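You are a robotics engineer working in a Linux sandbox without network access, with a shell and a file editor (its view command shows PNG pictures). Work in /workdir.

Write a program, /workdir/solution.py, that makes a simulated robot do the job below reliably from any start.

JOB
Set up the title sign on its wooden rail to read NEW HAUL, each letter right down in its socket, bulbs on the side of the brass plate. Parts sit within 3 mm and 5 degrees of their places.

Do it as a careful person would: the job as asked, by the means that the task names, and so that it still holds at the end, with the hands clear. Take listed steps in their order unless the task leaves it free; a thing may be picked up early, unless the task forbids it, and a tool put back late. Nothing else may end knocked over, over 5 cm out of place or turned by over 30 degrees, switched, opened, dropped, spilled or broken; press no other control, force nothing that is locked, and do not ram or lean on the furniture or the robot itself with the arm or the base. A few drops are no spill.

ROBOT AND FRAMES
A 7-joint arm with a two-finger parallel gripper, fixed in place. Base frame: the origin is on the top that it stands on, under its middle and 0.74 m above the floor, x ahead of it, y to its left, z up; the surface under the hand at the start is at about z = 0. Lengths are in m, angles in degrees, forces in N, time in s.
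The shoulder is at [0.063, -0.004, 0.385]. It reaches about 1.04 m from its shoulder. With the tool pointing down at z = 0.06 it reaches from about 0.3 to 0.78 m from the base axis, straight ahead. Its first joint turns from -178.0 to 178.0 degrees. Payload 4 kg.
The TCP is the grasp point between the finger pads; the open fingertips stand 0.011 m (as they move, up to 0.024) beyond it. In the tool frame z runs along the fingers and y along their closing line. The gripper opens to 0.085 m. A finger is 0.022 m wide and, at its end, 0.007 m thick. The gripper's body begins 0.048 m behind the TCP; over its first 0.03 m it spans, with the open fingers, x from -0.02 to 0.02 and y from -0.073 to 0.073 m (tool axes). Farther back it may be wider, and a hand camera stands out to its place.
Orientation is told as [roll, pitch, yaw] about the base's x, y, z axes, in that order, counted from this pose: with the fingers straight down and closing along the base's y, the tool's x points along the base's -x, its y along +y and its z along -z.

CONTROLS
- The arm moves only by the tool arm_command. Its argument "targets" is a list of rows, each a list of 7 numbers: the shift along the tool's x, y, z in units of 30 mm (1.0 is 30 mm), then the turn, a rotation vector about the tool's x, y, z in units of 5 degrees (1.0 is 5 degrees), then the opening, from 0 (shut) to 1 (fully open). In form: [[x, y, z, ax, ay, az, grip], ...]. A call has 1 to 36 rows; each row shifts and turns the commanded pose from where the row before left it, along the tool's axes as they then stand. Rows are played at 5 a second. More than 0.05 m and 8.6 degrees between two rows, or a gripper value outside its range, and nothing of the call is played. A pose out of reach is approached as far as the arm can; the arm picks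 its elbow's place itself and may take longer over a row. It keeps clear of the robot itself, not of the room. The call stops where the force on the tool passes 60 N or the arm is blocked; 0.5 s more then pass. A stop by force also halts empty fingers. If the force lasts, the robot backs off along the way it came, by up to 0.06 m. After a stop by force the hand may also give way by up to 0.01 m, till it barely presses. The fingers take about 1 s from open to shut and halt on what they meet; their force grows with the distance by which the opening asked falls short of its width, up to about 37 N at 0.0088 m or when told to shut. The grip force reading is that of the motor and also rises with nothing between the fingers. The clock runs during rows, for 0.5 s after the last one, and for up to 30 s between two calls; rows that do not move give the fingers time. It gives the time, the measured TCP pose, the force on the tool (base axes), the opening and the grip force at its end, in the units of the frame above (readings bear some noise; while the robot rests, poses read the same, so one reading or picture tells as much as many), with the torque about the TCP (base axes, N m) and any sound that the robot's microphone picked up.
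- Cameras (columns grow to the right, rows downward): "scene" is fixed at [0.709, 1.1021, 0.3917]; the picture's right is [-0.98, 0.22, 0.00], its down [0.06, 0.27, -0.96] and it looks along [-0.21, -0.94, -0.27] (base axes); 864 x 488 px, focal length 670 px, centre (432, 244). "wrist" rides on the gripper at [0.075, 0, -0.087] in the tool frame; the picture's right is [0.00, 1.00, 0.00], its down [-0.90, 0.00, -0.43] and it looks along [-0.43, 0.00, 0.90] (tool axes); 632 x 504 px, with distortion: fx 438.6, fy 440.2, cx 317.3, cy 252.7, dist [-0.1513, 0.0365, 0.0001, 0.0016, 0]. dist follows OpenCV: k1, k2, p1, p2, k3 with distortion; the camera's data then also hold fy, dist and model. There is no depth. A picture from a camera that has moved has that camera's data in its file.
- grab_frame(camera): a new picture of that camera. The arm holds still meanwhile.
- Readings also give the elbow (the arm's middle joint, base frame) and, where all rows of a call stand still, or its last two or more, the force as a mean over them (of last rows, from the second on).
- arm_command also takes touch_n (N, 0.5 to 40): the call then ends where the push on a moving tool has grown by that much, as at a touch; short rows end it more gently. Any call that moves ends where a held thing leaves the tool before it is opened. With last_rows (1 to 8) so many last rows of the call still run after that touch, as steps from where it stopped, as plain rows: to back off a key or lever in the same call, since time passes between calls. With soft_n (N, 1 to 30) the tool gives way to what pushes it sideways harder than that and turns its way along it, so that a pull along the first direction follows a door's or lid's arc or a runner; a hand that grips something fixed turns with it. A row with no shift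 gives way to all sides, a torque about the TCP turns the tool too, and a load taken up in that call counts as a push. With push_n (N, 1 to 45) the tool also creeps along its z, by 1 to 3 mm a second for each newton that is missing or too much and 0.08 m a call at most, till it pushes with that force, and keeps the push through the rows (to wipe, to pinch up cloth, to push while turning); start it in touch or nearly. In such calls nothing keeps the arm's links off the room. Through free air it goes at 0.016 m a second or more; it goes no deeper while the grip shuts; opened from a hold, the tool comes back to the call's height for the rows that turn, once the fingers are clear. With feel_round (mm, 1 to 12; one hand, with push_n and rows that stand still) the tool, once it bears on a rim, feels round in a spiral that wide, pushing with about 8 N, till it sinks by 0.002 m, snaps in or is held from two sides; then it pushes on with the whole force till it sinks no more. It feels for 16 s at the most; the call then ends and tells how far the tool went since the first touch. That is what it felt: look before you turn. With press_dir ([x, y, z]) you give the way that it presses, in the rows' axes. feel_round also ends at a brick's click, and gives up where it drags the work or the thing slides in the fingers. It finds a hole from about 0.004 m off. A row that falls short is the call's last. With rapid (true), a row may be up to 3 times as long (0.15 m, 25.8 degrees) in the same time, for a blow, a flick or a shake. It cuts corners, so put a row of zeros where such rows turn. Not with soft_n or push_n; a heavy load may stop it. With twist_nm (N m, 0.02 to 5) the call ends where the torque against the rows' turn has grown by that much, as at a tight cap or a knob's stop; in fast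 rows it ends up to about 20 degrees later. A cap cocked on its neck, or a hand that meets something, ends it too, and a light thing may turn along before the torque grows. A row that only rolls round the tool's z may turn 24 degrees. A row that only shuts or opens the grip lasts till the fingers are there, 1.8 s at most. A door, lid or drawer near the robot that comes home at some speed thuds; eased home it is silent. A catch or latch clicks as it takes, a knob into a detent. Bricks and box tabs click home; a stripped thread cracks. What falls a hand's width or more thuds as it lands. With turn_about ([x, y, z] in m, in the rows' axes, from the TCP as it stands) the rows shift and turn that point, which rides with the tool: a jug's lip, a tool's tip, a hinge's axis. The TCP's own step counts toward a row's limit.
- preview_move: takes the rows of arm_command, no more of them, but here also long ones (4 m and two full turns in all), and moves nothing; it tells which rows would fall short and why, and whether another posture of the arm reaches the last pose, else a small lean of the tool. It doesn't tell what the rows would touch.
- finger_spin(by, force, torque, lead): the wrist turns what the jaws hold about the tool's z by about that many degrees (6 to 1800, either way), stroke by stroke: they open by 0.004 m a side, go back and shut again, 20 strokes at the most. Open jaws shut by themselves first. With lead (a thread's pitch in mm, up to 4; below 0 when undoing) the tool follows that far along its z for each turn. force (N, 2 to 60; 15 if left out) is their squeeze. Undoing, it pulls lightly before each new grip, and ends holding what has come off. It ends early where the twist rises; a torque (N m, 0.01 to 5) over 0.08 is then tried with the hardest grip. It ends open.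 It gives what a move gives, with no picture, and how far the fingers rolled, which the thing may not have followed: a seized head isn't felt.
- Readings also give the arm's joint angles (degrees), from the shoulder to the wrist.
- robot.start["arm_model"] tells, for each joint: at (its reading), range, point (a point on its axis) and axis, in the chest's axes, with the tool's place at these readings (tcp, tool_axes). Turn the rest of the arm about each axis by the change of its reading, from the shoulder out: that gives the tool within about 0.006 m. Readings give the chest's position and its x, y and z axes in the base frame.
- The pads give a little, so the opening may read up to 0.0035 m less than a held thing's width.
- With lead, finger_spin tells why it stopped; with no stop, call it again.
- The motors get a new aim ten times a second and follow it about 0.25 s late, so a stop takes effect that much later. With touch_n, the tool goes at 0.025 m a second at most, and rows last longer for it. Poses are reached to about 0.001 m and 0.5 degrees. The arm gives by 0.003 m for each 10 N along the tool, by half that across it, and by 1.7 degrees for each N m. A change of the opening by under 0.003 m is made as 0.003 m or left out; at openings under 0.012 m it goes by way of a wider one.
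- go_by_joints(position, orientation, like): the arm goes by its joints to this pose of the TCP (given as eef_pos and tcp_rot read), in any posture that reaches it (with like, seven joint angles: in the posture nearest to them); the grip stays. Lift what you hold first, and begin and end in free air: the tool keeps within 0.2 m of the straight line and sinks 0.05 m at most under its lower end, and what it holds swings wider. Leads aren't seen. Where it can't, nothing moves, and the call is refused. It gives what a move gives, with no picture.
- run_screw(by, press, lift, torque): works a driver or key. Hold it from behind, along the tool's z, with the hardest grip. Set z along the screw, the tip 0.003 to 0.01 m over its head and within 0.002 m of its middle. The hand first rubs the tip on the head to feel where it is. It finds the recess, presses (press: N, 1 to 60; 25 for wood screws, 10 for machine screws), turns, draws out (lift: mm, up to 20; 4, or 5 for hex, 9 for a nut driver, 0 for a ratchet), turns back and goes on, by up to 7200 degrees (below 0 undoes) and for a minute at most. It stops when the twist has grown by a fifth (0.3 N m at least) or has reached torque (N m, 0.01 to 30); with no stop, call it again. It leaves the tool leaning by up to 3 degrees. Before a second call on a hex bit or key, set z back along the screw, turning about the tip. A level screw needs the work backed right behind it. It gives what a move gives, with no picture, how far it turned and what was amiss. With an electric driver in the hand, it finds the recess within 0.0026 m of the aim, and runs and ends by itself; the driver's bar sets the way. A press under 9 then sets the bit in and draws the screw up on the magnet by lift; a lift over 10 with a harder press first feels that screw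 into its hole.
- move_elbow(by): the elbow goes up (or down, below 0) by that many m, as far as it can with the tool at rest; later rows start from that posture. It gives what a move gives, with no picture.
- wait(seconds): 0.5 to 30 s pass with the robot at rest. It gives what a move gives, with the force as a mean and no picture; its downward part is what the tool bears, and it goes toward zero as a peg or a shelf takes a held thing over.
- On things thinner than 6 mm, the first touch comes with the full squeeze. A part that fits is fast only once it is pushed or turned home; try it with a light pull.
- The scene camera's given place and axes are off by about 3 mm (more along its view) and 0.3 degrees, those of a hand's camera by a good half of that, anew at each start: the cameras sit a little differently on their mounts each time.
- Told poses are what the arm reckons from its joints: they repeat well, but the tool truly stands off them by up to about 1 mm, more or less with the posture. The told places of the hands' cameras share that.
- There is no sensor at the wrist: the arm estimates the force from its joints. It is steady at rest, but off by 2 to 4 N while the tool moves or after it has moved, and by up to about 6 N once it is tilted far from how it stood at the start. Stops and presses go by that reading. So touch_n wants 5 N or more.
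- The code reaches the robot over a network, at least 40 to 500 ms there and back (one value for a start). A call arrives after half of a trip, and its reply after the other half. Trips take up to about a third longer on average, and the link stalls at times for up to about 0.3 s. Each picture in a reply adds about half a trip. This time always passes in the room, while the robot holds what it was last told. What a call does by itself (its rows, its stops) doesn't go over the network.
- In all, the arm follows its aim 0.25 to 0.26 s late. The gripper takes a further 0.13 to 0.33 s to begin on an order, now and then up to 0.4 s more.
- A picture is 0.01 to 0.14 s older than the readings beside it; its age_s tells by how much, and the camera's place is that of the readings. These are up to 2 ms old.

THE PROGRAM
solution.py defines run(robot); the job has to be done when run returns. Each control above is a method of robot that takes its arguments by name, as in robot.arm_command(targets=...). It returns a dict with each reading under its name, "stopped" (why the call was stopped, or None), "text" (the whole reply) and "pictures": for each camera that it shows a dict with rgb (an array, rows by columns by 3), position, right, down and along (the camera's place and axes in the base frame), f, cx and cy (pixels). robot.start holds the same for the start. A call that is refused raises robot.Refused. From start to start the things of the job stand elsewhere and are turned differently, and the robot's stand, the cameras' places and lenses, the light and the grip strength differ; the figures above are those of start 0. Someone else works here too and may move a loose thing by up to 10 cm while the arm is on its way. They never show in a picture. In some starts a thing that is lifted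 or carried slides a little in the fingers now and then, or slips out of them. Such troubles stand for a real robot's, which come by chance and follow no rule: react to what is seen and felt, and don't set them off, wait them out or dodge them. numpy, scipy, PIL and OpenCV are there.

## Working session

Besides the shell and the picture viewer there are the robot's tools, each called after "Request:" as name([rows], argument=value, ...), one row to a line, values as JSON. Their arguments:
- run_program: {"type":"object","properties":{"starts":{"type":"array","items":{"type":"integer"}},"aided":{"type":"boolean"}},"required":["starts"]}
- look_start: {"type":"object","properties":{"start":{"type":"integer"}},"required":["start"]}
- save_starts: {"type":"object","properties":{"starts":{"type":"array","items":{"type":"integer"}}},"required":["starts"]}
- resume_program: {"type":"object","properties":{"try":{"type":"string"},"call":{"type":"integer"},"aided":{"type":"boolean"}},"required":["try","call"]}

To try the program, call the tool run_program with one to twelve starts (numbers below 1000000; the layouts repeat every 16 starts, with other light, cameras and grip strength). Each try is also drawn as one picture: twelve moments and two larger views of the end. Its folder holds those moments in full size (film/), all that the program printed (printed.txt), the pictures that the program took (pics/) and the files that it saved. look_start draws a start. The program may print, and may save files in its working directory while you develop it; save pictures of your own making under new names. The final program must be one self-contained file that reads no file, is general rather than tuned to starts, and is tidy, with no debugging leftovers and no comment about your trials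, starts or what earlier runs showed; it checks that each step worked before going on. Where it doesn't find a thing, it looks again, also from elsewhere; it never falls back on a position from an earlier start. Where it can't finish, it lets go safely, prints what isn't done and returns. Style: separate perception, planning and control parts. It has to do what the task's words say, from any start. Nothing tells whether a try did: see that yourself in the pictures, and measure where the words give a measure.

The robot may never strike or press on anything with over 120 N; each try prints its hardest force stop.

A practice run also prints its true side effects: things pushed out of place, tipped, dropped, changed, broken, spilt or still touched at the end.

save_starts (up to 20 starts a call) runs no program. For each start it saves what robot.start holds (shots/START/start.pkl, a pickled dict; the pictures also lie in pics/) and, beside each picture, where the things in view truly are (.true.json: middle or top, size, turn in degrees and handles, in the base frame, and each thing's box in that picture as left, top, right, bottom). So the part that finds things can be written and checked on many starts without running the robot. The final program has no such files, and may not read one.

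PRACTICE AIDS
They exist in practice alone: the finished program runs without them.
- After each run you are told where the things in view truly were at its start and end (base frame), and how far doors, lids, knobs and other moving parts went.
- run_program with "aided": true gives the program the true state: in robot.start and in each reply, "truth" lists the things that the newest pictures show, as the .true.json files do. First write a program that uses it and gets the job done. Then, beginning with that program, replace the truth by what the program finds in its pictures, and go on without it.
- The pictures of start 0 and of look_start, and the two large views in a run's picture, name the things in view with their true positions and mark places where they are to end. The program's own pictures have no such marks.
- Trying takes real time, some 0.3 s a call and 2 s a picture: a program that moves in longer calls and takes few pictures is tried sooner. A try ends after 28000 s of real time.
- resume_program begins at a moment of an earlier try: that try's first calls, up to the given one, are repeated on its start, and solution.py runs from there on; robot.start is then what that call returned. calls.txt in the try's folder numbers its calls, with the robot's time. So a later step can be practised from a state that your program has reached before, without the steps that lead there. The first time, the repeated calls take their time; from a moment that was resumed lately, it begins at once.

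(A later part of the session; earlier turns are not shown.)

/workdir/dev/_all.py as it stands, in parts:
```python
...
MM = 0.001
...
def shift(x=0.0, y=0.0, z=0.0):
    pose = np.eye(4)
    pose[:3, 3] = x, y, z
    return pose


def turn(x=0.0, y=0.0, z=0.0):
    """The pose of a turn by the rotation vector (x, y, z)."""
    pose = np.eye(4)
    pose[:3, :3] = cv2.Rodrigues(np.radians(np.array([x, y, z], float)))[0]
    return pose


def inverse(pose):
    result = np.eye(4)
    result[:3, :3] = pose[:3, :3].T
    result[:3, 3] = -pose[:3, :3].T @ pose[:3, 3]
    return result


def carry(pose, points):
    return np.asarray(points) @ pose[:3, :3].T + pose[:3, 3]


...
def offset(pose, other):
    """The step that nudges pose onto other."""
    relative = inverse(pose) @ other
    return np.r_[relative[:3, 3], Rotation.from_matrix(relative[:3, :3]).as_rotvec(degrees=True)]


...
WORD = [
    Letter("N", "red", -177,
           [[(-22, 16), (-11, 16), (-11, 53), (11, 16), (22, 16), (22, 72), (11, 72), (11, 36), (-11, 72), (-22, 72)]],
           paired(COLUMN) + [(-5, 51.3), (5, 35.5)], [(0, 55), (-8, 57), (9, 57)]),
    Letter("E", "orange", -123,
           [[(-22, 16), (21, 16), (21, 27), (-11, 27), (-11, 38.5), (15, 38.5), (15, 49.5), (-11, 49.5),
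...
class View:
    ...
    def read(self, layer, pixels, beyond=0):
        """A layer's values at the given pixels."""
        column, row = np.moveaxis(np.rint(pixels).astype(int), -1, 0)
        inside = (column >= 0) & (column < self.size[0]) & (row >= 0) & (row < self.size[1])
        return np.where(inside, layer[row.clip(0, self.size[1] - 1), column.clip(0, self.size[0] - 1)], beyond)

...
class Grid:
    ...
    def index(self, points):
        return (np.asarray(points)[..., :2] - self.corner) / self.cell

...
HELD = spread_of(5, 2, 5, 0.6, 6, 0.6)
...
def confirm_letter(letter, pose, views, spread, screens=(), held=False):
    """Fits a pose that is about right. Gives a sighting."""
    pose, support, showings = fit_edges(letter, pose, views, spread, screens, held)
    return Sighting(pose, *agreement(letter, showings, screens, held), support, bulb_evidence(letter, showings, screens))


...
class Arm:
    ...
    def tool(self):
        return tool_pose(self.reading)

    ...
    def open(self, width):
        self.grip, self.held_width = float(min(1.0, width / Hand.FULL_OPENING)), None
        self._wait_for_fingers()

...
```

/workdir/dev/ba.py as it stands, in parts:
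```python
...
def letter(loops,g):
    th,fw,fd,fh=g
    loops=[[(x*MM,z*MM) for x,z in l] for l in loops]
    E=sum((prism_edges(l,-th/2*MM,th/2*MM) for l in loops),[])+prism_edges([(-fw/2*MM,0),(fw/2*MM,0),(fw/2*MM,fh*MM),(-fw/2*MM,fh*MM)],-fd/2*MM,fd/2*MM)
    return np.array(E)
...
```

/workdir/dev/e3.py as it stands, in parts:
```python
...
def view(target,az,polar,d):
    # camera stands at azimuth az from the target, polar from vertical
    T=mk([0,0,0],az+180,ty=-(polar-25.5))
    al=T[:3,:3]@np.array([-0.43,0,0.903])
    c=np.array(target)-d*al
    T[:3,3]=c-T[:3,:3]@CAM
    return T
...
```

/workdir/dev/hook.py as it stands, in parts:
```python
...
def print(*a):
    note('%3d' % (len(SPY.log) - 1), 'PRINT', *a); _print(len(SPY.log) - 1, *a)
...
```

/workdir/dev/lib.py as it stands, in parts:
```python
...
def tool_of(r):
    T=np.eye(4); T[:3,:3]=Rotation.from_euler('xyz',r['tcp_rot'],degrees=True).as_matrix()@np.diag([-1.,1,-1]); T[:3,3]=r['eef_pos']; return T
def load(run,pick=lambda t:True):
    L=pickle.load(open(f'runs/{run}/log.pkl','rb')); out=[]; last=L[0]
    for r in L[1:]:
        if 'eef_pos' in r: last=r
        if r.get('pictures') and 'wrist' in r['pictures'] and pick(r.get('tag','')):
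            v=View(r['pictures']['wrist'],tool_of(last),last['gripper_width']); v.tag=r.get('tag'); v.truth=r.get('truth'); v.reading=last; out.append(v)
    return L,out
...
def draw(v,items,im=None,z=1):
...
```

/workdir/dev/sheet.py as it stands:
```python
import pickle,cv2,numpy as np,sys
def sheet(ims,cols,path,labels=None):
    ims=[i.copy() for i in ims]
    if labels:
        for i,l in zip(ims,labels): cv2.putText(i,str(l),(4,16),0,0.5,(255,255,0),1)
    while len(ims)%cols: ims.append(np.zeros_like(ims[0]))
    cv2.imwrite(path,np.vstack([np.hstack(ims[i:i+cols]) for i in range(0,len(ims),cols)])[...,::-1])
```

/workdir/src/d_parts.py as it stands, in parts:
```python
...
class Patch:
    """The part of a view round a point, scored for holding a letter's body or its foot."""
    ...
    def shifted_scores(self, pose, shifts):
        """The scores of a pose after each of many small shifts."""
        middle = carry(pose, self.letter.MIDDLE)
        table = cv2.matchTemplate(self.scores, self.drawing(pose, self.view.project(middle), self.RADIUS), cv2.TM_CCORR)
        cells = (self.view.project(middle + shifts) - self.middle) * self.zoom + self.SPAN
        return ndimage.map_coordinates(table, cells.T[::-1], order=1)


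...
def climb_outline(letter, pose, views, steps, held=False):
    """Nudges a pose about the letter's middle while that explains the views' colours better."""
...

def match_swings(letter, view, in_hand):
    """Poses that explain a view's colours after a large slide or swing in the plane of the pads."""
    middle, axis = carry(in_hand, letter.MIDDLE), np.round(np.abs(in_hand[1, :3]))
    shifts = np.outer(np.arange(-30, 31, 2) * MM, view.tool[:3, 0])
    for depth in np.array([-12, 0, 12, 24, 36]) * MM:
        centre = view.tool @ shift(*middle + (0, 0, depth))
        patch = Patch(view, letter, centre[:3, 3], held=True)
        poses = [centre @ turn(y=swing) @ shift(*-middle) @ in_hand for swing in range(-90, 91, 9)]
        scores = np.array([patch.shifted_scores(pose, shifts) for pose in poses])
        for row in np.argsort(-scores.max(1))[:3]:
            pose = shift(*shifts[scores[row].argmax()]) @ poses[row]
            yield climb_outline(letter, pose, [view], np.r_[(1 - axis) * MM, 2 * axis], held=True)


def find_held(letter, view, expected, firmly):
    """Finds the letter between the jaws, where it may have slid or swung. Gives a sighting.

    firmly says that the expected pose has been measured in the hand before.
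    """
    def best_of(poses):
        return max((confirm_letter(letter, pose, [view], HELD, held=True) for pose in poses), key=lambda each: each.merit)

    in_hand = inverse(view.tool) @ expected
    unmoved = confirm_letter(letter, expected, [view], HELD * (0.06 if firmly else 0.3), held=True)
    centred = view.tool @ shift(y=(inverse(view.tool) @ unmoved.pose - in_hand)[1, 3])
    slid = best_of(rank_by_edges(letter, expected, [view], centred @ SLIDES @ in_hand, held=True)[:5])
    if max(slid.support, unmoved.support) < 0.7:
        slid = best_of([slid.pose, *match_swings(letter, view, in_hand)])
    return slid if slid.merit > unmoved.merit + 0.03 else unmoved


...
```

```bash
cd /workdir && cat src/e_planning.py src/f_control.py
```

```text
# ======================================================================================
# Planning: what the arm can reach and where the hand has room
# ======================================================================================

DOWN = turn(x=180)
SHOULDER = np.array([0.06, 0.0, 0.385])
UPPER_ARM, FOREARM, WRIST_TO_TCP = 0.4208, 0.3143, 0.3095
LEAST_SPAN, MOST_SPAN = 0.275, 0.718
SAFE_HEIGHT = 0.38


def excess(value, free, worst):
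    """0 up to free, rising to 1 at worst."""
    return np.square(np.maximum((value - free) / (worst - free), 0))


def arm_shape(tools):
    """Wrist and elbow, counted from the shoulder, for tool poses with the elbow up."""
    wrist = tools[..., :3, 3] - WRIST_TO_TCP * tools[..., :3, 2] - SHOULDER
    span, along = np.linalg.norm(wrist, axis=-1, keepdims=True), unit(wrist)
    out = (UPPER_ARM ** 2 - FOREARM ** 2 + span ** 2) / (2 * span)
    up = np.sqrt(np.maximum(UPPER_ARM ** 2 - out ** 2, 0))
    return wrist, out * along + up * unit((0, 0, 1) - along * along[..., 2:])


def strain(tools):
    """How awkward tool poses are for the arm; infinite where it can't take them."""
    wrist, elbow = arm_shape(tools)
    span, forearm, fingers = np.linalg.norm(wrist, axis=-1), unit(wrist - elbow), tools[..., :3, 2]
    aside = unit(np.cross((0, 0, 1), wrist))
    bend = np.degrees(np.arccos((forearm * fingers).sum(-1).clip(-1, 1)))
    twist = np.degrees(np.abs(np.arctan2((fingers * aside).sum(-1), (fingers * np.cross(aside, forearm)).sum(-1))))
    cost = (excess(span, 0.69, MOST_SPAN) + excess(span, 0.33, LEAST_SPAN) + excess(bend, 98, 113)
            + excess(bend, 30, 12) + excess(twist, 40, 80))
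    possible = (span > LEAST_SPAN) & (span < MOST_SPAN) & (bend < 113) & (twist < 100) & (fingers[..., 2] < -0.45)
    return np.where(possible, cost, np.inf)


def within_reach(tool):
    """The pose, drawn in or pushed out as far as the arm's span requires."""
    wrist = arm_shape(tool)[0]
    least, most = np.sqrt(np.maximum(np.square([LEAST_SPAN + MM, MOST_SPAN - MM]) - wrist[2] ** 2, 0))
    radius = np.hypot(*wrist[:2])
    return shift(*unit(wrist[:2]) * (np.clip(radius, least, most) - radius)) @ tool


def crowding(bench, points, without=None):
    """How near points of the hand come to other things; infinite where they would touch."""
    gaps, room = bench.gaps(points, without), bench.clutter.room(points).min()
    if points[:, 2].min() < 1.5 * MM or np.any(gaps < 0.5 * MM) or room < -10 * MM:
        return np.inf
    return excess(gaps, 8 * MM, 0).sum() + excess(room, 18 * MM, 0)


def cheapest(floors, surcharge):
    """The index and the sum with the least floors[index] + surcharge(index); surcharges are 0 or more."""
    best = None, np.inf
    for index in np.argsort(floors):
        if floors[index] >= best[1]:
            break
        best = min(best, (index, floors[index] + surcharge(index)), key=lambda entry: entry[1])
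    return best


# ======================================================================================
# Planning: ways through the air and places to look from
# ======================================================================================

def to_polar(tool):
    """Azimuth, radius, height, the hand's spin and its lean, as the arm's joints see them."""
    reach, fingers = tool[:3, 3] - SHOULDER, tool[:3, 2]
    azimuth = heading(reach)
    lean = unit(np.cross((0, 0, -1), fingers)) * np.degrees(np.arccos(np.clip(-fingers[2], -1, 1)))
    spin = heading((turn(*-lean) @ tool)[:3, 0]) - azimuth
    return np.array([azimuth, np.hypot(*reach[:2]), tool[2, 3], wrap(spin), *carry(turn(z=-azimuth), lean)[:2]])


def from_polar(azimuth, radius, height, spin, *lean):
    return shift(*SHOULDER[:2]) @ turn(z=azimuth) @ shift(radius, 0, height) @ turn(*lean) @ turn(z=spin) @ DOWN


def plan_route(bench, start, wrist_angle, goal, shape):
    """Poses from above the start to above the goal, as low as a shape in the tool frame clears everything."""
    first, last = to_polar(start), to_polar(goal)
    first[3] = wrist_angle + wrap(first[3] - wrist_angle)
    steps = np.linspace(first, last, 3 + int(np.max(np.abs(last - first) / (3, 0.03, 0.03, 6, 6, 6))))
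    for level in np.arange(0.1, SAFE_HEIGHT + MM, 0.02):
        steps[:, 2] = np.maximum(steps[:, 2], level)
        route = [within_reach(from_polar(*step)) for step in steps]
        points = np.concatenate([carry(pose, shape) for pose in route])
        points = points[points[:, 2] < SAFE_HEIGHT - 0.05]
        if not len(points) or min(bench.clutter.room(points).min(), points[:, 2].min(), *bench.gaps(points)) > 25 * MM:
            break
    return route


def viewpoint(point, bearing, distance, slant):
    """The tool pose from which the hand's camera faces a point."""
    axes = turn(z=bearing) @ turn(y=slant - Hand.CAMERA_SLANT) @ DOWN
    eye = point + carry(turn(z=bearing) @ turn(y=slant), (0, 0, distance))
    return within_reach(shift(*eye - carry(axes, Hand.CAMERA)) @ axes)


def survey_poses(centre, wrist_angle):
    """Three high viewpoints round a point, the nearest for the wrist first."""
    bearings = heading(centre - SHOULDER) + np.array([125, 0, -125]) * np.copysign(1, wrist_angle)
    return [viewpoint(np.r_[centre[:2], 0.035], bearing, 0.5, 22) for bearing in bearings]


def close_poses(bench, point, bearings, shape, slant=35):
    """Near viewpoints at the given bearings; steeper or farther off where there is no room."""
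    poses = []
    for bearing in bearings:
        choices = [viewpoint(point, bearing, distance, slant * part) for distance in (0.32, 0.38, 0.45) for part in (1, 0.7, 0.4)]
        poses += [pose for pose in choices if strain(pose) < 2 and bench.clutter.room(carry(pose, shape)).min() > 25 * MM][:1]
    return poses


# ======================================================================================
# Planning: grasps and where to take a letter
# ======================================================================================

@dataclass
class Grasp:
    """Tool poses in the letter's frame: as the jaws begin to shut, and once they have squared the letter."""
    approach: np.ndarray
    hold: np.ndarray
    width: float
    opening: float
    cost: float


@lru_cache(maxsize=None)
def grasps_of(letter):
    """Pinches by the two faces and, for a letter that has fallen, by the foot's ends or by top and bottom."""
    grasps = []

    def add(anchor, tilt, spins, backs, width, gaps, cost, rolls=(0,)):
        for spin, back, gap, roll in itertools.product(spins, backs, gaps, rolls):
            hold = shift(*anchor) @ tilt @ DOWN @ turn(z=spin) @ shift(z=-back * MM)
            extra = 0.005 * (back - backs[0]) ** 2 + 0.1 * abs(roll)
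            grasps.append(Grasp(hold @ turn(x=roll), hold, width, width + gap * MM, cost + extra))

    for (rank, (x, z)), pitch in itertools.product(enumerate(letter.grips), np.r_[-30:30:5, 30:330:15]):
        add((x, 0, z), turn(y=pitch), (0, 180), (0, 7, 14), letter.THICKNESS, (22, 13), 0.1 * rank,
            (0, -5, 5, -10, 10, -14, 14) if abs(pitch) <= 30 else (0,))
    for tilt in range(-180, 180, 9):
        add((0, 0, 12 * MM), turn(x=tilt), (-90, 90), (15, 17, 19), letter.FOOT_LENGTH, (20, 13, 8), 0.5)
    for tilt in range(0, 360, 15):
        add((letter.grips[0][0], 0, 36 * MM), turn(z=tilt) @ turn(x=90), (0, 180), (7, 11), letter.HEIGHT, (11,), 1.5)
    return grasps


@lru_cache(maxsize=None)
def hand_shape(opening):
    return Hand(min(opening, Hand.FULL_OPENING)).surface


def release_opening(width):
    return min(width + 12 * MM, Hand.FULL_OPENING)


def parking_poses(bench, letter, near, attitudes):
    """Poses for a letter on open table within easy reach, not far from a point."""
    spots = np.array([from_polar(azimuth, radius, 5 * MM, 0)[:3, 3]
                      for azimuth in range(-120, 121, 3) for radius in np.arange(0.34, 0.64, 0.025)])
    rims = spots[:, None] + [carry(turn(z=angle), (radius, 0, 0)) for angle in range(0, 360, 30) for radius in (0.025, 0.05)]
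    room = bench.clutter.room(rims).min(1)
    for part, pose in bench.parts(letter):
        room = np.minimum(room, part.hull[-1].distance(carry(inverse(pose), rims)).min(1))
    cost = excess(room, 35 * MM, 15 * MM) + np.linalg.norm(spots - near, axis=1)
    chosen = []
    for spot in spots[np.argsort(cost)][np.sort(cost) < 3]:
        if len(chosen) < 4 and all(np.linalg.norm(spot - other) > 0.08 for other in chosen):
            chosen.append(spot)
    return [resting(letter, spot, turn(z=yaw) @ attitude) for spot in chosen for yaw in range(0, 360, 30) for attitude in attitudes]


def goal_sets(bench, letter, near):
    """Where to take a letter, in order of progress: its socket, upright on the table, or lying in the open."""
    yield [bench.seat(letter)]
    yield parking_poses(bench, letter, near, FACES_DOWN[:1])
    yield parking_poses(bench, letter, near, FACES_DOWN[1:5])


def putting_strain(goals, holds, seating):
    """The strain of each hold at each goal. A socket wants a steep hand with its camera over the free sockets."""
    cost = strain(np.array(goals)[None] @ holds[:, None]) + 0.4 * excess(holds[:, None, 2, 2], -1, -0.955).clip(0, 1)
    if seating:
        pitch = np.degrees(np.arccos(np.clip(-holds[:, 2, 2], -1, 1)))
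        cost += np.where(pitch < 36, excess(pitch, 0, 24) + 2.5 * (holds[:, 0, 0] < 0), np.inf)[:, None]
    return cost


def best_goal(bench, letter, goals, strains, hold, width):
    shape = hand_shape(release_opening(width))
    return cheapest(strains, lambda index: crowding(bench, carry(goals[index] @ hold, shape), letter))


@dataclass
class Transfer:
    grasp: Grasp = None
    goal: np.ndarray = None
    cost: float = np.inf
    seating: bool = False


def best_transfer(bench, letter, goals, seating, shunned):
    """The cheapest grasp that fits both where the letter is and at one of the goals."""
    pose, grasps = bench.poses[letter], grasps_of(letter)
    picks = pose @ np.array([grasp.approach for grasp in grasps])
    picking = strain(picks) + [grasp.cost for grasp in grasps]
    for tool in shunned:
        picking += 1.5 * np.exp(-(np.square(picks - tool)[:, :3] / (0.3, 0.3, 0.3, 2e-4)).sum((1, 2)))
    usable = np.flatnonzero(np.isfinite(picking))
    if not len(usable) or not goals:
        return Transfer()
    putting = putting_strain(goals, np.array([grasps[index].hold for index in usable]), seating)
    chosen = {}

    def surcharge(row):
        grasp, tool = grasps[usable[row]], picks[usable[row]]
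        cost = crowding(bench, carry(tool, hand_shape(grasp.opening)))
        if cost == np.inf or carry(tool, hand_shape(grasp.width))[:, 2].min() < 1.5 * MM:
            return np.inf
        chosen[row], at_goal = best_goal(bench, letter, goals, putting[row], grasp.hold, grasp.width)
        return cost + at_goal - putting[row].min()

    row, cost = cheapest(picking[usable] + putting.min(1), surcharge)
    return Transfer() if row is None else Transfer(grasps[usable[row]], goals[chosen[row]], cost, seating)


def plan_transfer(bench, letter, shunned):
    """Straight to the socket, or by way of the open table where no good grasp fits at both ends."""
    detour = 1.5
    sets = goal_sets(bench, letter, bench.poses[letter][:3, 3])
    seats = next(sets)
    direct = best_transfer(bench, letter, seats, True, shunned)
    if direct.cost < detour + 1:
        return direct
    parking = best_transfer(bench, letter, next(sets), False, shunned)
    if parking.grasp is None:
        return direct if direct.grasp else best_transfer(bench, letter, next(sets), False, shunned)
    later = replace(bench, poses={**bench.poses, letter: parking.goal})
    onward = best_transfer(later, letter, seats, True, ())
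    return direct if direct.grasp and direct.cost < parking.cost + detour + onward.cost else parking


def plan_put(bench, letter, tool, hold, width, seating):
    """Where a letter can go as it is held. Gives the goal and whether that is the socket, or None."""
    for rank, goals in enumerate(goal_sets(bench, letter, tool[:3, 3])):
        if goals and (rank or seating):
            index, _ = best_goal(bench, letter, goals, putting_strain(goals, hold[None], not rank)[0], hold, width)
            if index is not None:
                return goals[index], not rank
    return None


class Entry:
    """A way into a socket that forgives a millimetre or two, as letter poses counted from the seat.

    The letter is tilted so that one corner of its foot goes in first, well inside the walls. That
    corner is slid into the socket's corner, and the letter is set upright there.
    """
    ROLL, PITCH, DEPTH = 10.0, 5.0, 3.2 * MM

    def __init__(self, end, side, inset, overshoot):
        signs = np.array([end, side])
        corner = signs * (Letter.FOOT_LENGTH, Letter.FOOT_WIDTH) / 2
        walls = np.array([RAIL.SOCKET_LENGTH, RAIL.SOCKET_WIDTH]) / 2
        angles = np.array([self.PITCH, self.ROLL])

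        def corner_at(gap, depth, tilt):
            gaps = gap + self.DEPTH * np.tan(np.radians(angles * tilt))
            return (shift(*signs * (walls - gaps), RAIL.SOCKET_DEPTH - depth) @ turn(x=-side * self.ROLL * tilt)
                    @ turn(y=end * self.PITCH * tilt) @ shift(*-corner))

        self.high, self.low, self.inside = (corner_at(inset, depth, 1) for depth in (-80 * MM, -10 * MM, self.DEPTH))
        self.righting = [corner_at(-overshoot, self.DEPTH, tilt) for tilt in (1, 1, 0.75, 0.5, 0.25, 0)]
        self.centred = shift(z=RAIL.SOCKET_DEPTH - self.DEPTH - MM)


def plan_entry(bench, letter, hold, attempt):
    """The entry by the corner that suits the arm best; each new attempt allows for more error."""
    entries = [Entry(end, side, (2 + 0.7 * attempt) * MM, (0.6 + 0.7 * attempt) * MM) for end in (1, -1) for side in (-1, 1)]
    tools = np.array([bench.seat(letter) @ entry.inside @ hold for entry in entries])
    floors = np.minimum(strain(tools), 9) + (0, 0.1, 0.6, 0.7)
    shape = hand_shape(letter.THICKNESS)
    return entries[cheapest(floors, lambda index: min(crowding(bench, carry(tools[index], shape), letter), 20))[0]]


# ======================================================================================
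# Control
# ======================================================================================

ROW_UNITS = np.array([0.03, 0.03, 0.03, 5, 5, 5])
BRISK, STEADY, SLOW, GENTLE = (45 * MM, 8.0), (30 * MM, 6.0), (8 * MM, 3.0), (2 * MM, 1.5)


class Trouble(Exception):
    """A step didn't go as planned, so what is known of the table may no longer hold."""


def tool_pose(reading):
    pose = shift(*reading["eef_pos"])
    pose[:3, :3] = Rotation.from_euler("xyz", reading["tcp_rot"], degrees=True).as_matrix() @ np.diag([-1.0, 1.0, -1.0])
    return pose


def in_steps(start, poses, pace):
    """The poses, with more between them so that no step exceeds the pace (m and degrees a row)."""
    steps = []
    for pose in poses:
        whole = offset(start, pose)
        count = max(1, int(np.ceil(max(np.divide(apart(start, pose), pace)))))
        steps += [nudge(start, whole * (number + 1) / count) for number in range(count)]
        start = pose
    return steps


class Arm:
    """The robot's controls in terms of tool poses. A move that fails raises Trouble.

    Rows count from the commanded pose, which isn't told; aim is the running estimate of it.
    """

    def __init__(self, robot):
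        self.robot, self.reading = robot, robot.start
        self.aim, self.grip, self.held_width = self.tool, min(1.0, self.opening / Hand.FULL_OPENING), None

    @property
    def tool(self):
        return tool_pose(self.reading)

    @property
    def opening(self):
        return self.reading["gripper_width"]

    @property
    def wrist_angle(self):
        return self.reading["joint angles"][-1]

    @property
    def holding(self):
        return self.held_width is not None

    def _call(self, control, **arguments):
        try:
            self.reading = control(**arguments)
        except self.robot.Refused as refusal:
            raise Trouble(f"a move was refused ({refusal})") from None
        if self.reading["stopped"]:
            self.aim = self.tool
        if self.holding and self.opening < self.held_width - 6 * MM:
            self.release()
            raise Trouble("it slipped out of the fingers")

    def follow(self, poses, pace, touch=None):
        """Moves through the poses. With touch (N), a push that large ends the move; tells whether one did."""
        poses = in_steps(self.aim, poses, pace)
        options = {"touch_n": touch} if touch else {}
        for first in range(0, len(poses), 32):
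            steps = [self.aim] + in_steps(self.aim, poses[first:first + 32], BRISK)[:36]
            rows = [[*map(float, offset(a, b) / ROW_UNITS), self.grip] for a, b in zip(steps, steps[1:])]
            self._call(self.robot.arm_command, targets=rows, **options)
            if self.reading["stopped"]:
                if touch:
                    return True
                raise Trouble(self.reading["stopped"])
            if not self.is_at(steps[-1], 25 * MM, 8):
                self.aim = self.tool
                raise Trouble("the arm fell short of a pose")
            self.aim = nudge(steps[-1], offset(steps[-1], self.tool) / 2)
        return False

    def is_at(self, pose, distance, angle):
        return max(np.divide(apart(self.tool, pose), (distance, angle))) <= 1

    def move(self, pose, pace=STEADY):
        """Moves straight to a pose through free air, and makes up for what the arm falls short by."""
        for _ in range(3):
            self.follow([pose], pace)
            if self.is_at(pose, 1.5 * MM, 0.8):
                return

    def rise(self, height, pace=STEADY):
        self.follow([within_reach(shift(z=height) @ self.tool)], pace)

    def travel(self, route, goal):
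        """Goes up to a route, along it and down to the goal."""
        pace = STEADY if self.holding else BRISK
        if route[0][2, 3] > self.tool[2, 3] + 5 * MM:
            self.follow(route[:1], pace)
        sag = (arm_shape(self.tool)[1] + SHOULDER - self.reading["elbow"])[2]
        if sag > 0.06:
            self._call(self.robot.move_elbow, by=float(sag))
            self.aim = self.tool
        self.follow(route, pace)
        if not self.is_at(goal, 1.5 * MM, 0.8):
            self.move(goal, pace)

    def open(self, width):
        self.grip, self.held_width = float(min(1.0, width / Hand.FULL_OPENING)), None
        self._wait_for_fingers()

    def release(self):
        self.open(release_opening(self.held_width))

    def shut(self, width):
        """Shuts the jaws on a thing of the given width."""
        before, self.grip = self.opening, 0.0
        self._wait_for_fingers()
        if abs(self.opening - width + MM) > 4 * MM:
            found = self.opening
            self.open(before)
            raise Trouble(f"the jaws shut to {found / MM:.0f} mm, not to {width / MM:.0f} mm")
        self.held_width = width

    def _wait_for_fingers(self):
        self._call(self.robot.arm_command, targets=[[0, 0, 0, 0, 0, 0, self.grip]] * 3)

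    def look(self):
        self._call(self.robot.wait, seconds=0.5)
        return View(self.robot.grab_frame(camera="wrist")["pictures"]["wrist"], self.tool, self.opening)

    def look_from_afar(self):
        return View(self.robot.grab_frame(camera="scene")["pictures"]["scene"])
```

```bash
cd /workdir && cat src/g_job.py
```

```text
# ======================================================================================
# The job
# ======================================================================================

@dataclass
class Load:
    """The letter in the fingers; hold is the tool's pose in the letter's frame."""
    letter: Letter
    hold: np.ndarray
    seating: bool
    measured: bool = False
    seen: bool = False
    entries: int = 0


class Job:
    ROUNDS, TRIES, ENTRIES = 3, 10, 4

    def __init__(self, robot):
        self.arm = Arm(robot)
        self.overview = [View(robot.start["pictures"]["scene"]),
                         View(robot.start["pictures"]["wrist"], self.arm.tool, self.arm.opening)]
        self.bench = Bench(Clutter(self.arm.tool[:3, 3]))
        self.stale, self.unsure, self.shunned, self._load = True, set(), [], None

    @property
    def load(self):
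        return self._load if self.arm.holding else None

    # ---- moving and looking ----

    def shape(self):
        """Points on the hand and on what it holds, in the tool frame."""
        points = hand_shape(round(self.arm.opening, 3))
        return np.r_[points, carry(inverse(self.load.hold), self.load.letter.corners)] if self.load else points

    def go(self, goal):
        goal = within_reach(goal)
        self.arm.travel(plan_route(self.bench, self.arm.tool, self.arm.wrist_angle, goal, self.shape()), goal)

    def look(self):
        """Takes a picture, measures in it what the fingers hold, and learns from it where the table is bare."""
        view, load = self.arm.look(), self.load
        if load:
            sighting = find_held(load.letter, view, view.tool @ inverse(load.hold), load.measured)
            load.seen = sighting.good
            if load.seen:
                load.hold, load.measured = inverse(sighting.pose) @ view.tool, True
            view.hide(carry(view.tool @ inverse(load.hold), load.letter.pieces))
        self.bench.clutter.carve(view)
        return view

    def look_from(self, poses):
        views = []
        for pose in poses:
            self.go(pose)
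            views.append(self.look())
        return views

    def look_round(self, point, bearings=(125, 0, -125)):
        bearings = heading(point - SHOULDER) + np.array(bearings) * np.copysign(1, self.arm.wrist_angle)
        return self.look_from(close_poses(self.bench, point, bearings, self.shape()))

    # ---- finding the rail and the letters ----

    def likely_centres(self):
        """Points to survey the table round, the likeliest first."""
        poses = list(self.bench.poses.values())
        if not poses:
            poses = [pose for pose in [find_rail(self.overview, self.arm.tool[:3, 3])] if pose is not None]
        if not poses:
            sightings = (find_standing(letter, self.overview[:1]) for letter in WORD)
            poses = [sighting.pose for sighting in sightings if sighting]
        if poses:
            yield np.median([pose[:3, 3] for pose in poses], axis=0)
        for azimuth in heading(self.arm.tool[:3, 3]) + np.array([0, -40, 40, -80, 80]):
            yield carry(turn(z=np.clip(azimuth, -110, 110)), (0.55, 0, 0))

    def survey(self):
        """Finds the rail, the letters and the clutter anew."""
        letters = [letter for letter in WORD if not self.load or letter is not self.load.letter]
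        for centre in self.likely_centres():
            views = self.look_from(survey_poses(centre, self.arm.wrist_angle))
            standing = {letter: find_standing(letter, views) for letter in letters}
            screens = [(letter, sighting.pose) for letter, sighting in standing.items() if sighting]
            rail = find_rail(views, centre, screens, self.bench.poses.get(RAIL))
            if rail is not None:
                break
        else:
            raise Trouble("the rail is not to be seen")
        seated = list(filter(self.bench.is_seated, letters))
        self.overview, self.bench, self.stale = views, Bench(Clutter(rail[:3, 3])), False
        for view in views:
            self.bench.clutter.carve(view)
        self.bench.note(RAIL, grounded(rail))
        for letter, sighting in standing.items():
            if sighting and RAIL.hull[0].distance(carry(inverse(rail), sighting.pose[:3, 3])) > 5 * MM:
                self.record(letter, sighting, rail)
            elif letter in seated:
                self.bench.note(letter, self.bench.seat(letter))

    def record(self, letter, sighting, rail):
        """Notes where a letter is, and whether its front was told from its back beyond doubt."""
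        distance, angle = apart(rail @ letter.seat, sighting.pose)
        self.bench.note(letter, self.bench.seat(letter) if distance < 4.5 * MM and angle < 4 else grounded(sighting.pose))
        (self.unsure.discard if sighting.lead > 6 else self.unsure.add)(letter)

    def search(self, letter):
        """Looks closely for a letter: where it was seen, wherever its colour shows, and all round the rail."""
        rail = self.bench.poses[RAIL]
        points = [carry(self.bench.poses[letter], letter.MIDDLE)] if letter in self.bench.poses else []
        points += colour_spots(letter, self.overview + [self.arm.look_from_afar()], [0.015, 0.045])[:3]
        points += [carry(rail, (x, y, 0.02)) for y in (-0.2, 0.15) for x in (-0.3, 0, 0.3)]
        for point in points:
            views, screens = self.look_round(point), self.bench.parts(letter)
            sighting = find_anyhow(letter, self.bench.seat(letter), views, screens) if len(views) > 1 else None
            if sighting:
                rail, _ = refit_rail(rail, views, self.bench.parts(RAIL), 2)
                self.record(letter, sighting, rail)
                self.unsure.discard(letter)
                return
        raise Trouble("it is not to be seen")

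    def inspect(self):
        """Looks at the sign from the front, and notes each letter that doesn't sit as it should."""
        rail = self.bench.poses[RAIL]
        front = heading(-rail[:3, 1])
        views = self.look_from([pose for x, aside in ((-0.11, 15), (0, 0), (0.11, -15))
                                for pose in close_poses(self.bench, carry(rail, (x, 0, 0.05)), [front + aside], self.shape(), 50)])
        rail, support = refit_rail(rail, views, self.bench.parts(RAIL), 6)
        if support < 0.5:
            raise Trouble("the rail is no longer where it was")
        self.bench.note_rail(rail)
        for letter in filter(self.bench.is_seated, WORD):
            sighting = find_at_socket(letter, rail @ letter.seat, views, self.bench.parts(letter))
            self.unsure.add(letter)
            if sighting:
                self.record(letter, sighting, rail)

    # ---- handling a letter ----

    def pick(self, letter):
        transfer = plan_transfer(self.bench, letter, self.shunned)
        if transfer.grasp is None:
            raise Trouble("the hand has no room to take it")
        grasp = transfer.grasp
        self.go(shift(z=0.1) @ self.bench.poses[letter] @ grasp.approach)
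        self.arm.open(grasp.opening)
        for height in (0.05, 0.045):
            view = self.look()
            sighting = track_letter(letter, self.bench.poses[letter], view, self.bench.parts(letter))
            if not sighting.good:
                raise Trouble("it is not where it was")
            self.bench.note(letter, grounded(sighting.pose))
            if self.bench.clutter.strangers(view, self.bench.parts(), sighting.pose[:3, 3]):
                raise Trouble("something near it has moved")
            target = self.bench.poses[letter] @ grasp.approach
            self.arm.move(shift(z=height) @ target)
        self.shunned.append(target)
        if self.arm.follow([target], SLOW, touch=9):
            raise Trouble("the fingers met something on their way down")
        self.arm.shut(grasp.width)
        hold = inverse(self.bench.poses.pop(letter)) @ self.arm.tool @ inverse(grasp.approach) @ grasp.hold
        self._load = Load(letter, hold, transfer.seating)
        self.arm.rise(0.04, SLOW)
        self.look()
        self.shunned.pop()

    def put(self):
        """Takes the held letter to its socket, or else sets it down on the open table."""
        load = self.load
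        seating = load.seating and load.entries < self.ENTRIES
        plan = plan_put(self.bench, load.letter, self.arm.tool, load.hold, self.arm.held_width, seating)
        if plan is None:
            raise Trouble("there is no room to set it down")
        goal, seating = plan
        if seating:
            self.insert()
        else:
            self.park(goal)

    def park(self, goal):
        load, planned = self.load, self.load.hold
        self.go(shift(z=0.06) @ goal @ planned)
        if self.bench.clutter.strangers(self.look(), self.bench.parts(), goal[:3, 3], 0.08):
            raise Trouble("the place to set it down is taken")
        if apart(planned, load.hold)[1] > 10:
            return
        self.arm.move(shift(z=0.03) @ goal @ load.hold, SLOW)
        self.arm.follow([shift(z=-6 * MM) @ goal @ load.hold], GENTLE, touch=6)
        self.let_go(goal)

    def let_go(self, pose):
        self.bench.note(self.load.letter, pose)
        self.arm.release()
        self.arm.rise(0.06, SLOW)

    def aim(self):
        """Measures the rail and the held letter in one picture. Gives the seat as that picture has it."""
        view = self.look()
        rail, support = refit_rail(self.bench.poses[RAIL], [view], self.bench.parts(RAIL), 6)
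        if support < 0.5:
            raise Trouble("the rail is no longer where it was")
        self.bench.note_rail(rail)
        return rail @ self.load.letter.seat

    def insert(self):
        """One attempt at the socket. The letter stays in the fingers unless it went in."""
        load, planned, arm = self.load, self.load.hold, self.arm
        entry = plan_entry(self.bench, load.letter, planned, load.entries)
        self.go(self.bench.seat(load.letter) @ entry.high @ planned)
        for _ in range(2):
            seat = self.aim()
            load.seating = load.seen
            if not load.seen or apart(planned, load.hold)[1] > 10:
                return
            arm.move(seat @ entry.low @ load.hold, SLOW)
        load.entries += 1
        if not arm.follow([seat @ entry.inside @ load.hold], GENTLE, touch=9):
            arm.follow([seat @ pose @ load.hold for pose in (*entry.righting, entry.centred)], GENTLE)
            arm.follow([seat @ shift(z=-5 * MM) @ load.hold], GENTLE, touch=10)
            self.look()
        distance, angle = apart(seat, arm.tool @ inverse(load.hold))
        if distance < 6 * MM and angle < 5:
            self.let_go(self.bench.seat(load.letter))
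        else:
            print(f"{load.letter.name}: it caught on the socket's rim")
            arm.rise(0.03, SLOW)

    # ---- the whole sign ----

    def is_set(self, letter):
        return self.bench.is_seated(letter) and letter not in self.unsure

    def set_letter(self, letter):
        troubled = False
        for _ in range(self.TRIES):
            try:
                if self.stale:
                    self.survey()
                if not self.load and (troubled or letter in self.unsure or letter not in self.bench.poses):
                    self.search(letter)
                if not self.load and not self.is_set(letter):
                    self.pick(letter)
                if self.load:
                    self.put()
                if self.is_set(letter):
                    return
                troubled = False
            except Trouble as trouble:
                print(f"{letter.name}: {trouble}")
                self.stale = troubled = True

    def missing(self):
        return [letter.name for letter in WORD if not self.is_set(letter)]

    def set_up_sign(self):
        for _ in range(self.ROUNDS):
            for letter in WORD:
                self.set_letter(letter)
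            if RAIL not in self.bench.poses:
                return
            try:
                self.inspect()
            except Trouble as trouble:
                print(trouble)
                self.stale = True
            if not self.stale and not self.missing():
                return


def run(robot):
    job = Job(robot)
    job.set_up_sign()
    print("Not done: " + " ".join(job.missing()) if job.missing() else "The sign reads NEW HAUL.")
```

```bash
cd /workdir && cat dev/lib.py && cat dev/t14.py && cat dev/calls.py dev/slide.py && ls runs
```

```text
import sys,pickle,json,glob,time,os
sys.path.insert(0,'dev')
from sheet import sheet
_src=''.join(open(f).read() for f in sorted(glob.glob('/workdir/src/*.py')))
open('/workdir/dev/_all.py','w').write(_src)
from _all import *
np.set_printoptions(precision=3,suppress=True,linewidth=200)
def tool_of(r):
    T=np.eye(4); T[:3,:3]=Rotation.from_euler('xyz',r['tcp_rot'],degrees=True).as_matrix()@np.diag([-1.,1,-1]); T[:3,3]=r['eef_pos']; return T
def load(run,pick=lambda t:True):
    L=pickle.load(open(f'runs/{run}/log.pkl','rb')); out=[]; last=L[0]
    for r in L[1:]:
        if 'eef_pos' in r: last=r
        if r.get('pictures') and 'wrist' in r['pictures'] and pick(r.get('tag','')):
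            v=View(r['pictures']['wrist'],tool_of(last),last['gripper_width']); v.tag=r.get('tag'); v.truth=r.get('truth'); v.reading=last; out.append(v)
    return L,out
PAL=np.array([(0,0,0),(200,200,200),(50,50,50),(90,50,40),(150,130,90),(255,0,0),(255,128,0),(255,255,0),(0,200,0),(0,200,200),(0,60,255),(160,0,255),(255,130,200)],np.uint8)
def u8(v,g=0.7): return (255*(v.image/255)**g).astype(np.uint8)
LET={l.colour:l for l in WORD}
def true_poses(truth):
    o={}
    for t in truth:
        n=t['name'].split()[0]
        if 'sign letter' in t['name']: o[n]=shift(t['centre'][0],t['centre'][1],t['centre'][2]-0.036)@turn(z=t['yaw'])
        if t['name']=='sign rail': o['rail']=shift(*t['centre'][:2])@turn(z=t['yaw'])
    return o
def draw(v,items,im=None,z=1):
    im=cv2.resize(u8(v),None,fx=z,fy=z,interpolation=cv2.INTER_CUBIC) if im is None else im
    for part,pose in items:
        e=part.edges; s=np.linspace(0,1,40 if part is not RAIL else 150)[:,None,None]; X=(e[:,0]+(e[:,1]-e[:,0])*s).reshape(-1,3)
        X=X[in_sight(v,part,pose,X)]; uv=np.rint((v.project(carry(pose,X))+.5)*z-.5).astype(int)
        ok=(uv>=0).all(1)&(uv[:,0]<im.shape[1])&(uv[:,1]<im.shape[0]); im[uv[ok,1],uv[ok,0]]=(255,255,255)
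        if part is not RAIL:
            for b in (v.project(carry(pose,part.bulbs[in_sight(v,part,pose,part.bulbs)]))+.5)*z-.5: cv2.circle(im,np.int32(b+.5),1,(255,0,255),-1)
    return im
from lib import *
L,V=load('011_start1')
idx=[i for i,r in enumerate(L) if i and r.get('pictures') and 'wrist' in r['pictures']]
l=WORD[5]; v0=V[idx.index(203)]; hold=shift(-.012,0,.055)@turn(y=-5)@DOWN
g=find_held(l,v0,v0.tool@inverse(hold),False); hold=inverse(g.pose)@v0.tool; ims=[]
for i in (209,212,216,224):
    v=V[idx.index(i)]; t=time.time(); g=find_held(l,v,v.tool@inverse(hold),True); print(i,'%.2f %.2f'%(g.overlap,g.support),offset(hold,inverse(g.pose)@v.tool)*[1e3,1e3,1e3,1,1,1],time.time()-t)
    ims.append(draw(v,[(l,g.pose)],z=2)[300:900,550:900])
L,V=load('010_start2'); v=V[-1]; l=WORD[2]
exp=v.tool@inverse(tool_of(L[192]))@shift(.6598,.0952,.0086)@turn(1.1,94.8,151.1)
g=find_held(l,v,exp,False); print(g.overlap,g.support)
sheet(ims,4,'v/a.png')
from lib import *
L=pickle.load(open(f'runs/{sys.argv[1]}/log.pkl','rb')); a,b=int(sys.argv[2]),int(sys.argv[3])
for i,r in enumerate(L):
    if a<=i<=b and i:
        if 'eef_pos' in r:
            if r['call']!='wait': print(i,r['tag'],len(r['args'].get('targets',[])),r['clock'],(np.array(r['eef_pos'])*1e3).round(1).tolist(),r['tcp_rot'],r['wrist_force'],r['gripper_width'],'j7',r['joint angles'][-1],(r['stopped'] or '')[:70])
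        else: print(i,r['tag'],'PICTURE')
from lib import *
for run in sys.argv[1:]:
    L=pickle.load(open(f'runs/{run}/log.pkl','rb')); held=None; print(run)
    for i,r in enumerate(L[1:],1):
        if 'eef_pos' not in r: continue
        T=tool_of(r); tr={t['name'].split()[0]:t for t in r.get('truth') or [] if 'sign letter' in t['name']}
        if r['tag'].endswith('shut') and tr:
            held=min(tr,key=lambda n:np.linalg.norm(np.array(tr[n]['centre'])-T[:3,3])); c0=carry(inverse(T),tr[held]['centre']); t0=r['clock']; out=[]; last=c0*0; F=r['grip_force']
        elif held and (r['tag'].endswith('open') or r['gripper_width']<0.012):
            print('  ',held,'F%.0f'%F,'%.0fs'%(r['clock']-t0),' '.join(out),'DROP' if r['gripper_width']<0.012 else ''); held=None
        elif held and held in tr:
            d=(carry(inverse(T),tr[held]['centre'])-c0)*1e3
            if np.linalg.norm(d-last)>1.8: out.append('[%d %s t%.0f x%+.0f z%+.0f]'%(i,r['tag'].replace('insert','ins')+('/w' if r['call']=='wait' else ''),r['clock']-t0,d[0],d[2])); last=d
002_start1
003_start6
004_start2
005_start2
006_start2
007_start4
009_start0
009_start1
009_start13
009_start15
009_start8
009_start9
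010_start2
011_start0
011_start1
011_start2
```

```bash
cd /workdir && python - <<'E'
import re
p='src/d_parts.py'; s=open(p).read()
old=s[s.index('def match_swings'):s.index('def find_held')]
new='''def match_swings(letter, view, in_hand):
    """Poses that explain a view's colours after a large slide or swing in the plane of the pads."""
    middle, axis = carry(in_hand, letter.MIDDLE), np.round(np.abs(in_hand[1, :3]))
    shifts = np.outer(np.arange(-30, 31, 2) * MM, view.tool[:3, 0])
    trials = [view.tool @ turn(y=swing) @ in_hand for swing in range(-50, 51, 10)]
    for depth in np.array([-12, 0, 12, 24, 36]) * MM:
        centre = view.tool @ shift(*middle + (0, 0, depth))
        patch = Patch(view, letter, centre[:3, 3], held=True)
        poses = [centre @ turn(y=swing) @ shift(*-middle) @ in_hand for swing in range(-90, 91, 9)]
        scores = np.array([patch.shifted_scores(pose, shifts) for pose in poses])
        trials += [shift(*shifts[scores[row].argmax()]) @ poses[row] for row in np.argsort(-scores.max(1))[:3]]
    return [climb_outline(letter, pose, [view], np.r_[(1 - axis) * MM, 2 * axis], held=True) for pose in trials]


'''
s=s.replace(old,new); open(p,'w').write(s)
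E
python dev/t14.py
```

```text
209 0.96 0.91 [-21.311   0.593 -10.053  -0.403  39.183   0.077] 1.2747774124145508
212 0.93 0.97 [-21.115   0.975 -10.006  -0.397  38.702   0.068] 1.4974021911621094
216 0.93 0.92 [-21.738  -0.524 -12.991  -0.441  36.43    0.066] 1.0809342861175537
224 0.96 0.92 [-21.088   0.143 -10.811  -0.482  39.27    0.101] 1.096578598022461
0.9070777844920563 0.4746136865342163
```

```bash
cd /workdir && cat > dev/t15.py <<'E'
from lib import *
L,V=load('010_start2'); v=V[-1]; l=WORD[2]
exp=v.tool@inverse(tool_of(L[192]))@shift(.6598,.0952,.0086)@turn(1.1,94.8,151.1)
ih=inverse(v.tool)@exp; print(ih)
ims=[draw(v,[(l,exp)],z=2)[300:1100,400:1050]]
res=[]
for p in match_swings(l,v,ih):
    g=confirm_letter(l,p,[v],HELD,held=True); res.append(g); print('%.2f %.2f'%(g.overlap,g.support),offset(ih,inverse(v.tool)@p)*[1e3,1e3,1e3,1,1,1],offset(ih,inverse(v.tool)@g.pose)*[1e3,1e3,1e3,1,1,1])
g=max(res,key=lambda s:s.merit); ims.append(draw(v,[(l,g.pose)],z=2)[300:1100,400:1050])
ims.append(draw(v,[],z=2)[300:1100,400:1050])
sheet(ims,3,'v/a.png')
E
python dev/t15.py
```

```text
[[ 0.001 -0.455  0.89  -0.011]
 [-1.    -0.006 -0.002 -0.001]
 [ 0.006 -0.89  -0.455  0.022]
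 [ 0.     0.     0.     1.   ]]
0.76 0.33 [-0.061  2.616 -6.824 29.999  0.274  0.15 ] [-0.516 -0.831 -8.833 25.985  0.15  -0.006]
0.86 0.36 [-0.044 -2.576 -6.159 20.999  0.221  0.118] [-0.751 -2.835 -6.179 19.203  0.336 -0.026]
0.86 0.34 [-0.037 -2.838 -4.812 17.999  0.173  0.079] [-0.764 -2.848 -6.175 19.065  0.313  0.015]
0.90 0.47 [-0.025 -2.99  -2.257 13.     0.118  0.048] [ 0.119 -1.796 -1.178 14.125 -0.428  0.793]
0.89 0.37 [-0.011 -3.94   1.14   6.     0.06   0.022] [-1.265 -3.652  1.448  5.755  1.135  0.265]
0.86 0.35 [ 0.    -2.109  2.922  8.     0.    -0.   ] [-0.511 -0.347  5.061  8.581  0.367  0.289]
0.90 0.39 [ 0.014 -2.102  2.829  6.    -0.063 -0.012] [-0.854 -1.41   2.248  7.971  0.664  0.492]
0.78 0.33 [ 0.022 -1.208  7.765 -1.    -0.125 -0.02 ] [-0.84  -0.52   6.978  0.274  0.676  0.409]
0.66 0.29 [ 0.046 -8.102  4.903 -9.999 -0.187 -0.028] [-0.806 -8.195  3.916 -9.512  0.632  0.296]
0.43 0.29 [  0.071 -12.469   4.492 -19.999  -0.248  -0.038] [  0.211 -12.93    4.821 -20.605  -0.188   0.564]
0.12 0.23 [  0.024 -21.01   19.778 -69.999  -0.288  -0.158] [  0.24  -21.427  20.01  -70.51   -0.442   0.166]
0.78 0.33 [-0.101  0.169 10.262  5.     0.054  0.02 ] [ 0.402  0.525 10.59   5.361 -0.814  0.961]
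0.70 0.28 [-0.063  1.934 14.935  1.     0.    -0.   ] [-0.582  2.24  14.832  1.753  0.565 -1.622]
0.77 0.31 [-0.144  5.253 10.486 14.     0.107  0.04 ] [ 1.17   5.31  10.673 13.021 -1.065  0.201]
0.86 0.39 [-0.029 -0.169  5.199  9.     0.054  0.018] [-0.447 -0.333  5.414  8.417  0.374 -0.208]
0.90 0.35 [-0.067 -1.439  2.002  7.     0.104  0.047] [-0.924 -1.687  1.64   7.719  0.764  0.415]
0.88 0.35 [ 0.007 -2.988  3.075  4.     0.    -0.   ] [-0.258 -3.843  3.01   3.263 -0.168  0.644]
0.90 0.48 [ 0.042 -4.127 -2.829 11.     0.055  0.017] [ 0.036 -1.807 -1.207 14.124 -0.339  0.746]
0.91 0.45 [ 0.009 -5.304 -3.272 10.     0.106  0.044] [-0.534 -2.026 -1.263 13.379  0.268  0.57 ]
0.91 0.47 [-0.029  2.968 -0.669 26.999  0.163  0.055] [-1.953  3.323 -0.468 26.475  1.106 -0.195]
0.80 0.40 [ 0.084 -6.582 -7.886 16.     0.108  0.039] [ 0.435 -6.682 -7.212 16.628 -0.386  0.395]
0.80 0.38 [  0.113  -6.43  -10.31   18.      0.056   0.014] [-0.49  -3.678 -8.402 19.735  0.444  0.351]
0.84 0.38 [ 0.047 -3.343 -8.399 21.999  0.16   0.062] [-0.65  -2.926 -6.58  19.73   0.381  0.163]
0.67 0.44 [  0.184 -10.825 -18.982  15.      0.055   0.015] [  0.364  -7.447 -17.031  18.241   0.115   0.74 ]
0.72 0.45 [  0.158  -8.769 -15.758  18.      0.109   0.037] [  0.046  -5.806 -13.296  18.7     0.166   0.673]
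0.67 0.35 [  0.212 -12.21  -20.157  14.      0.     -0.   ] [  0.486  -7.886 -17.378  17.346  -0.078   0.136]
```

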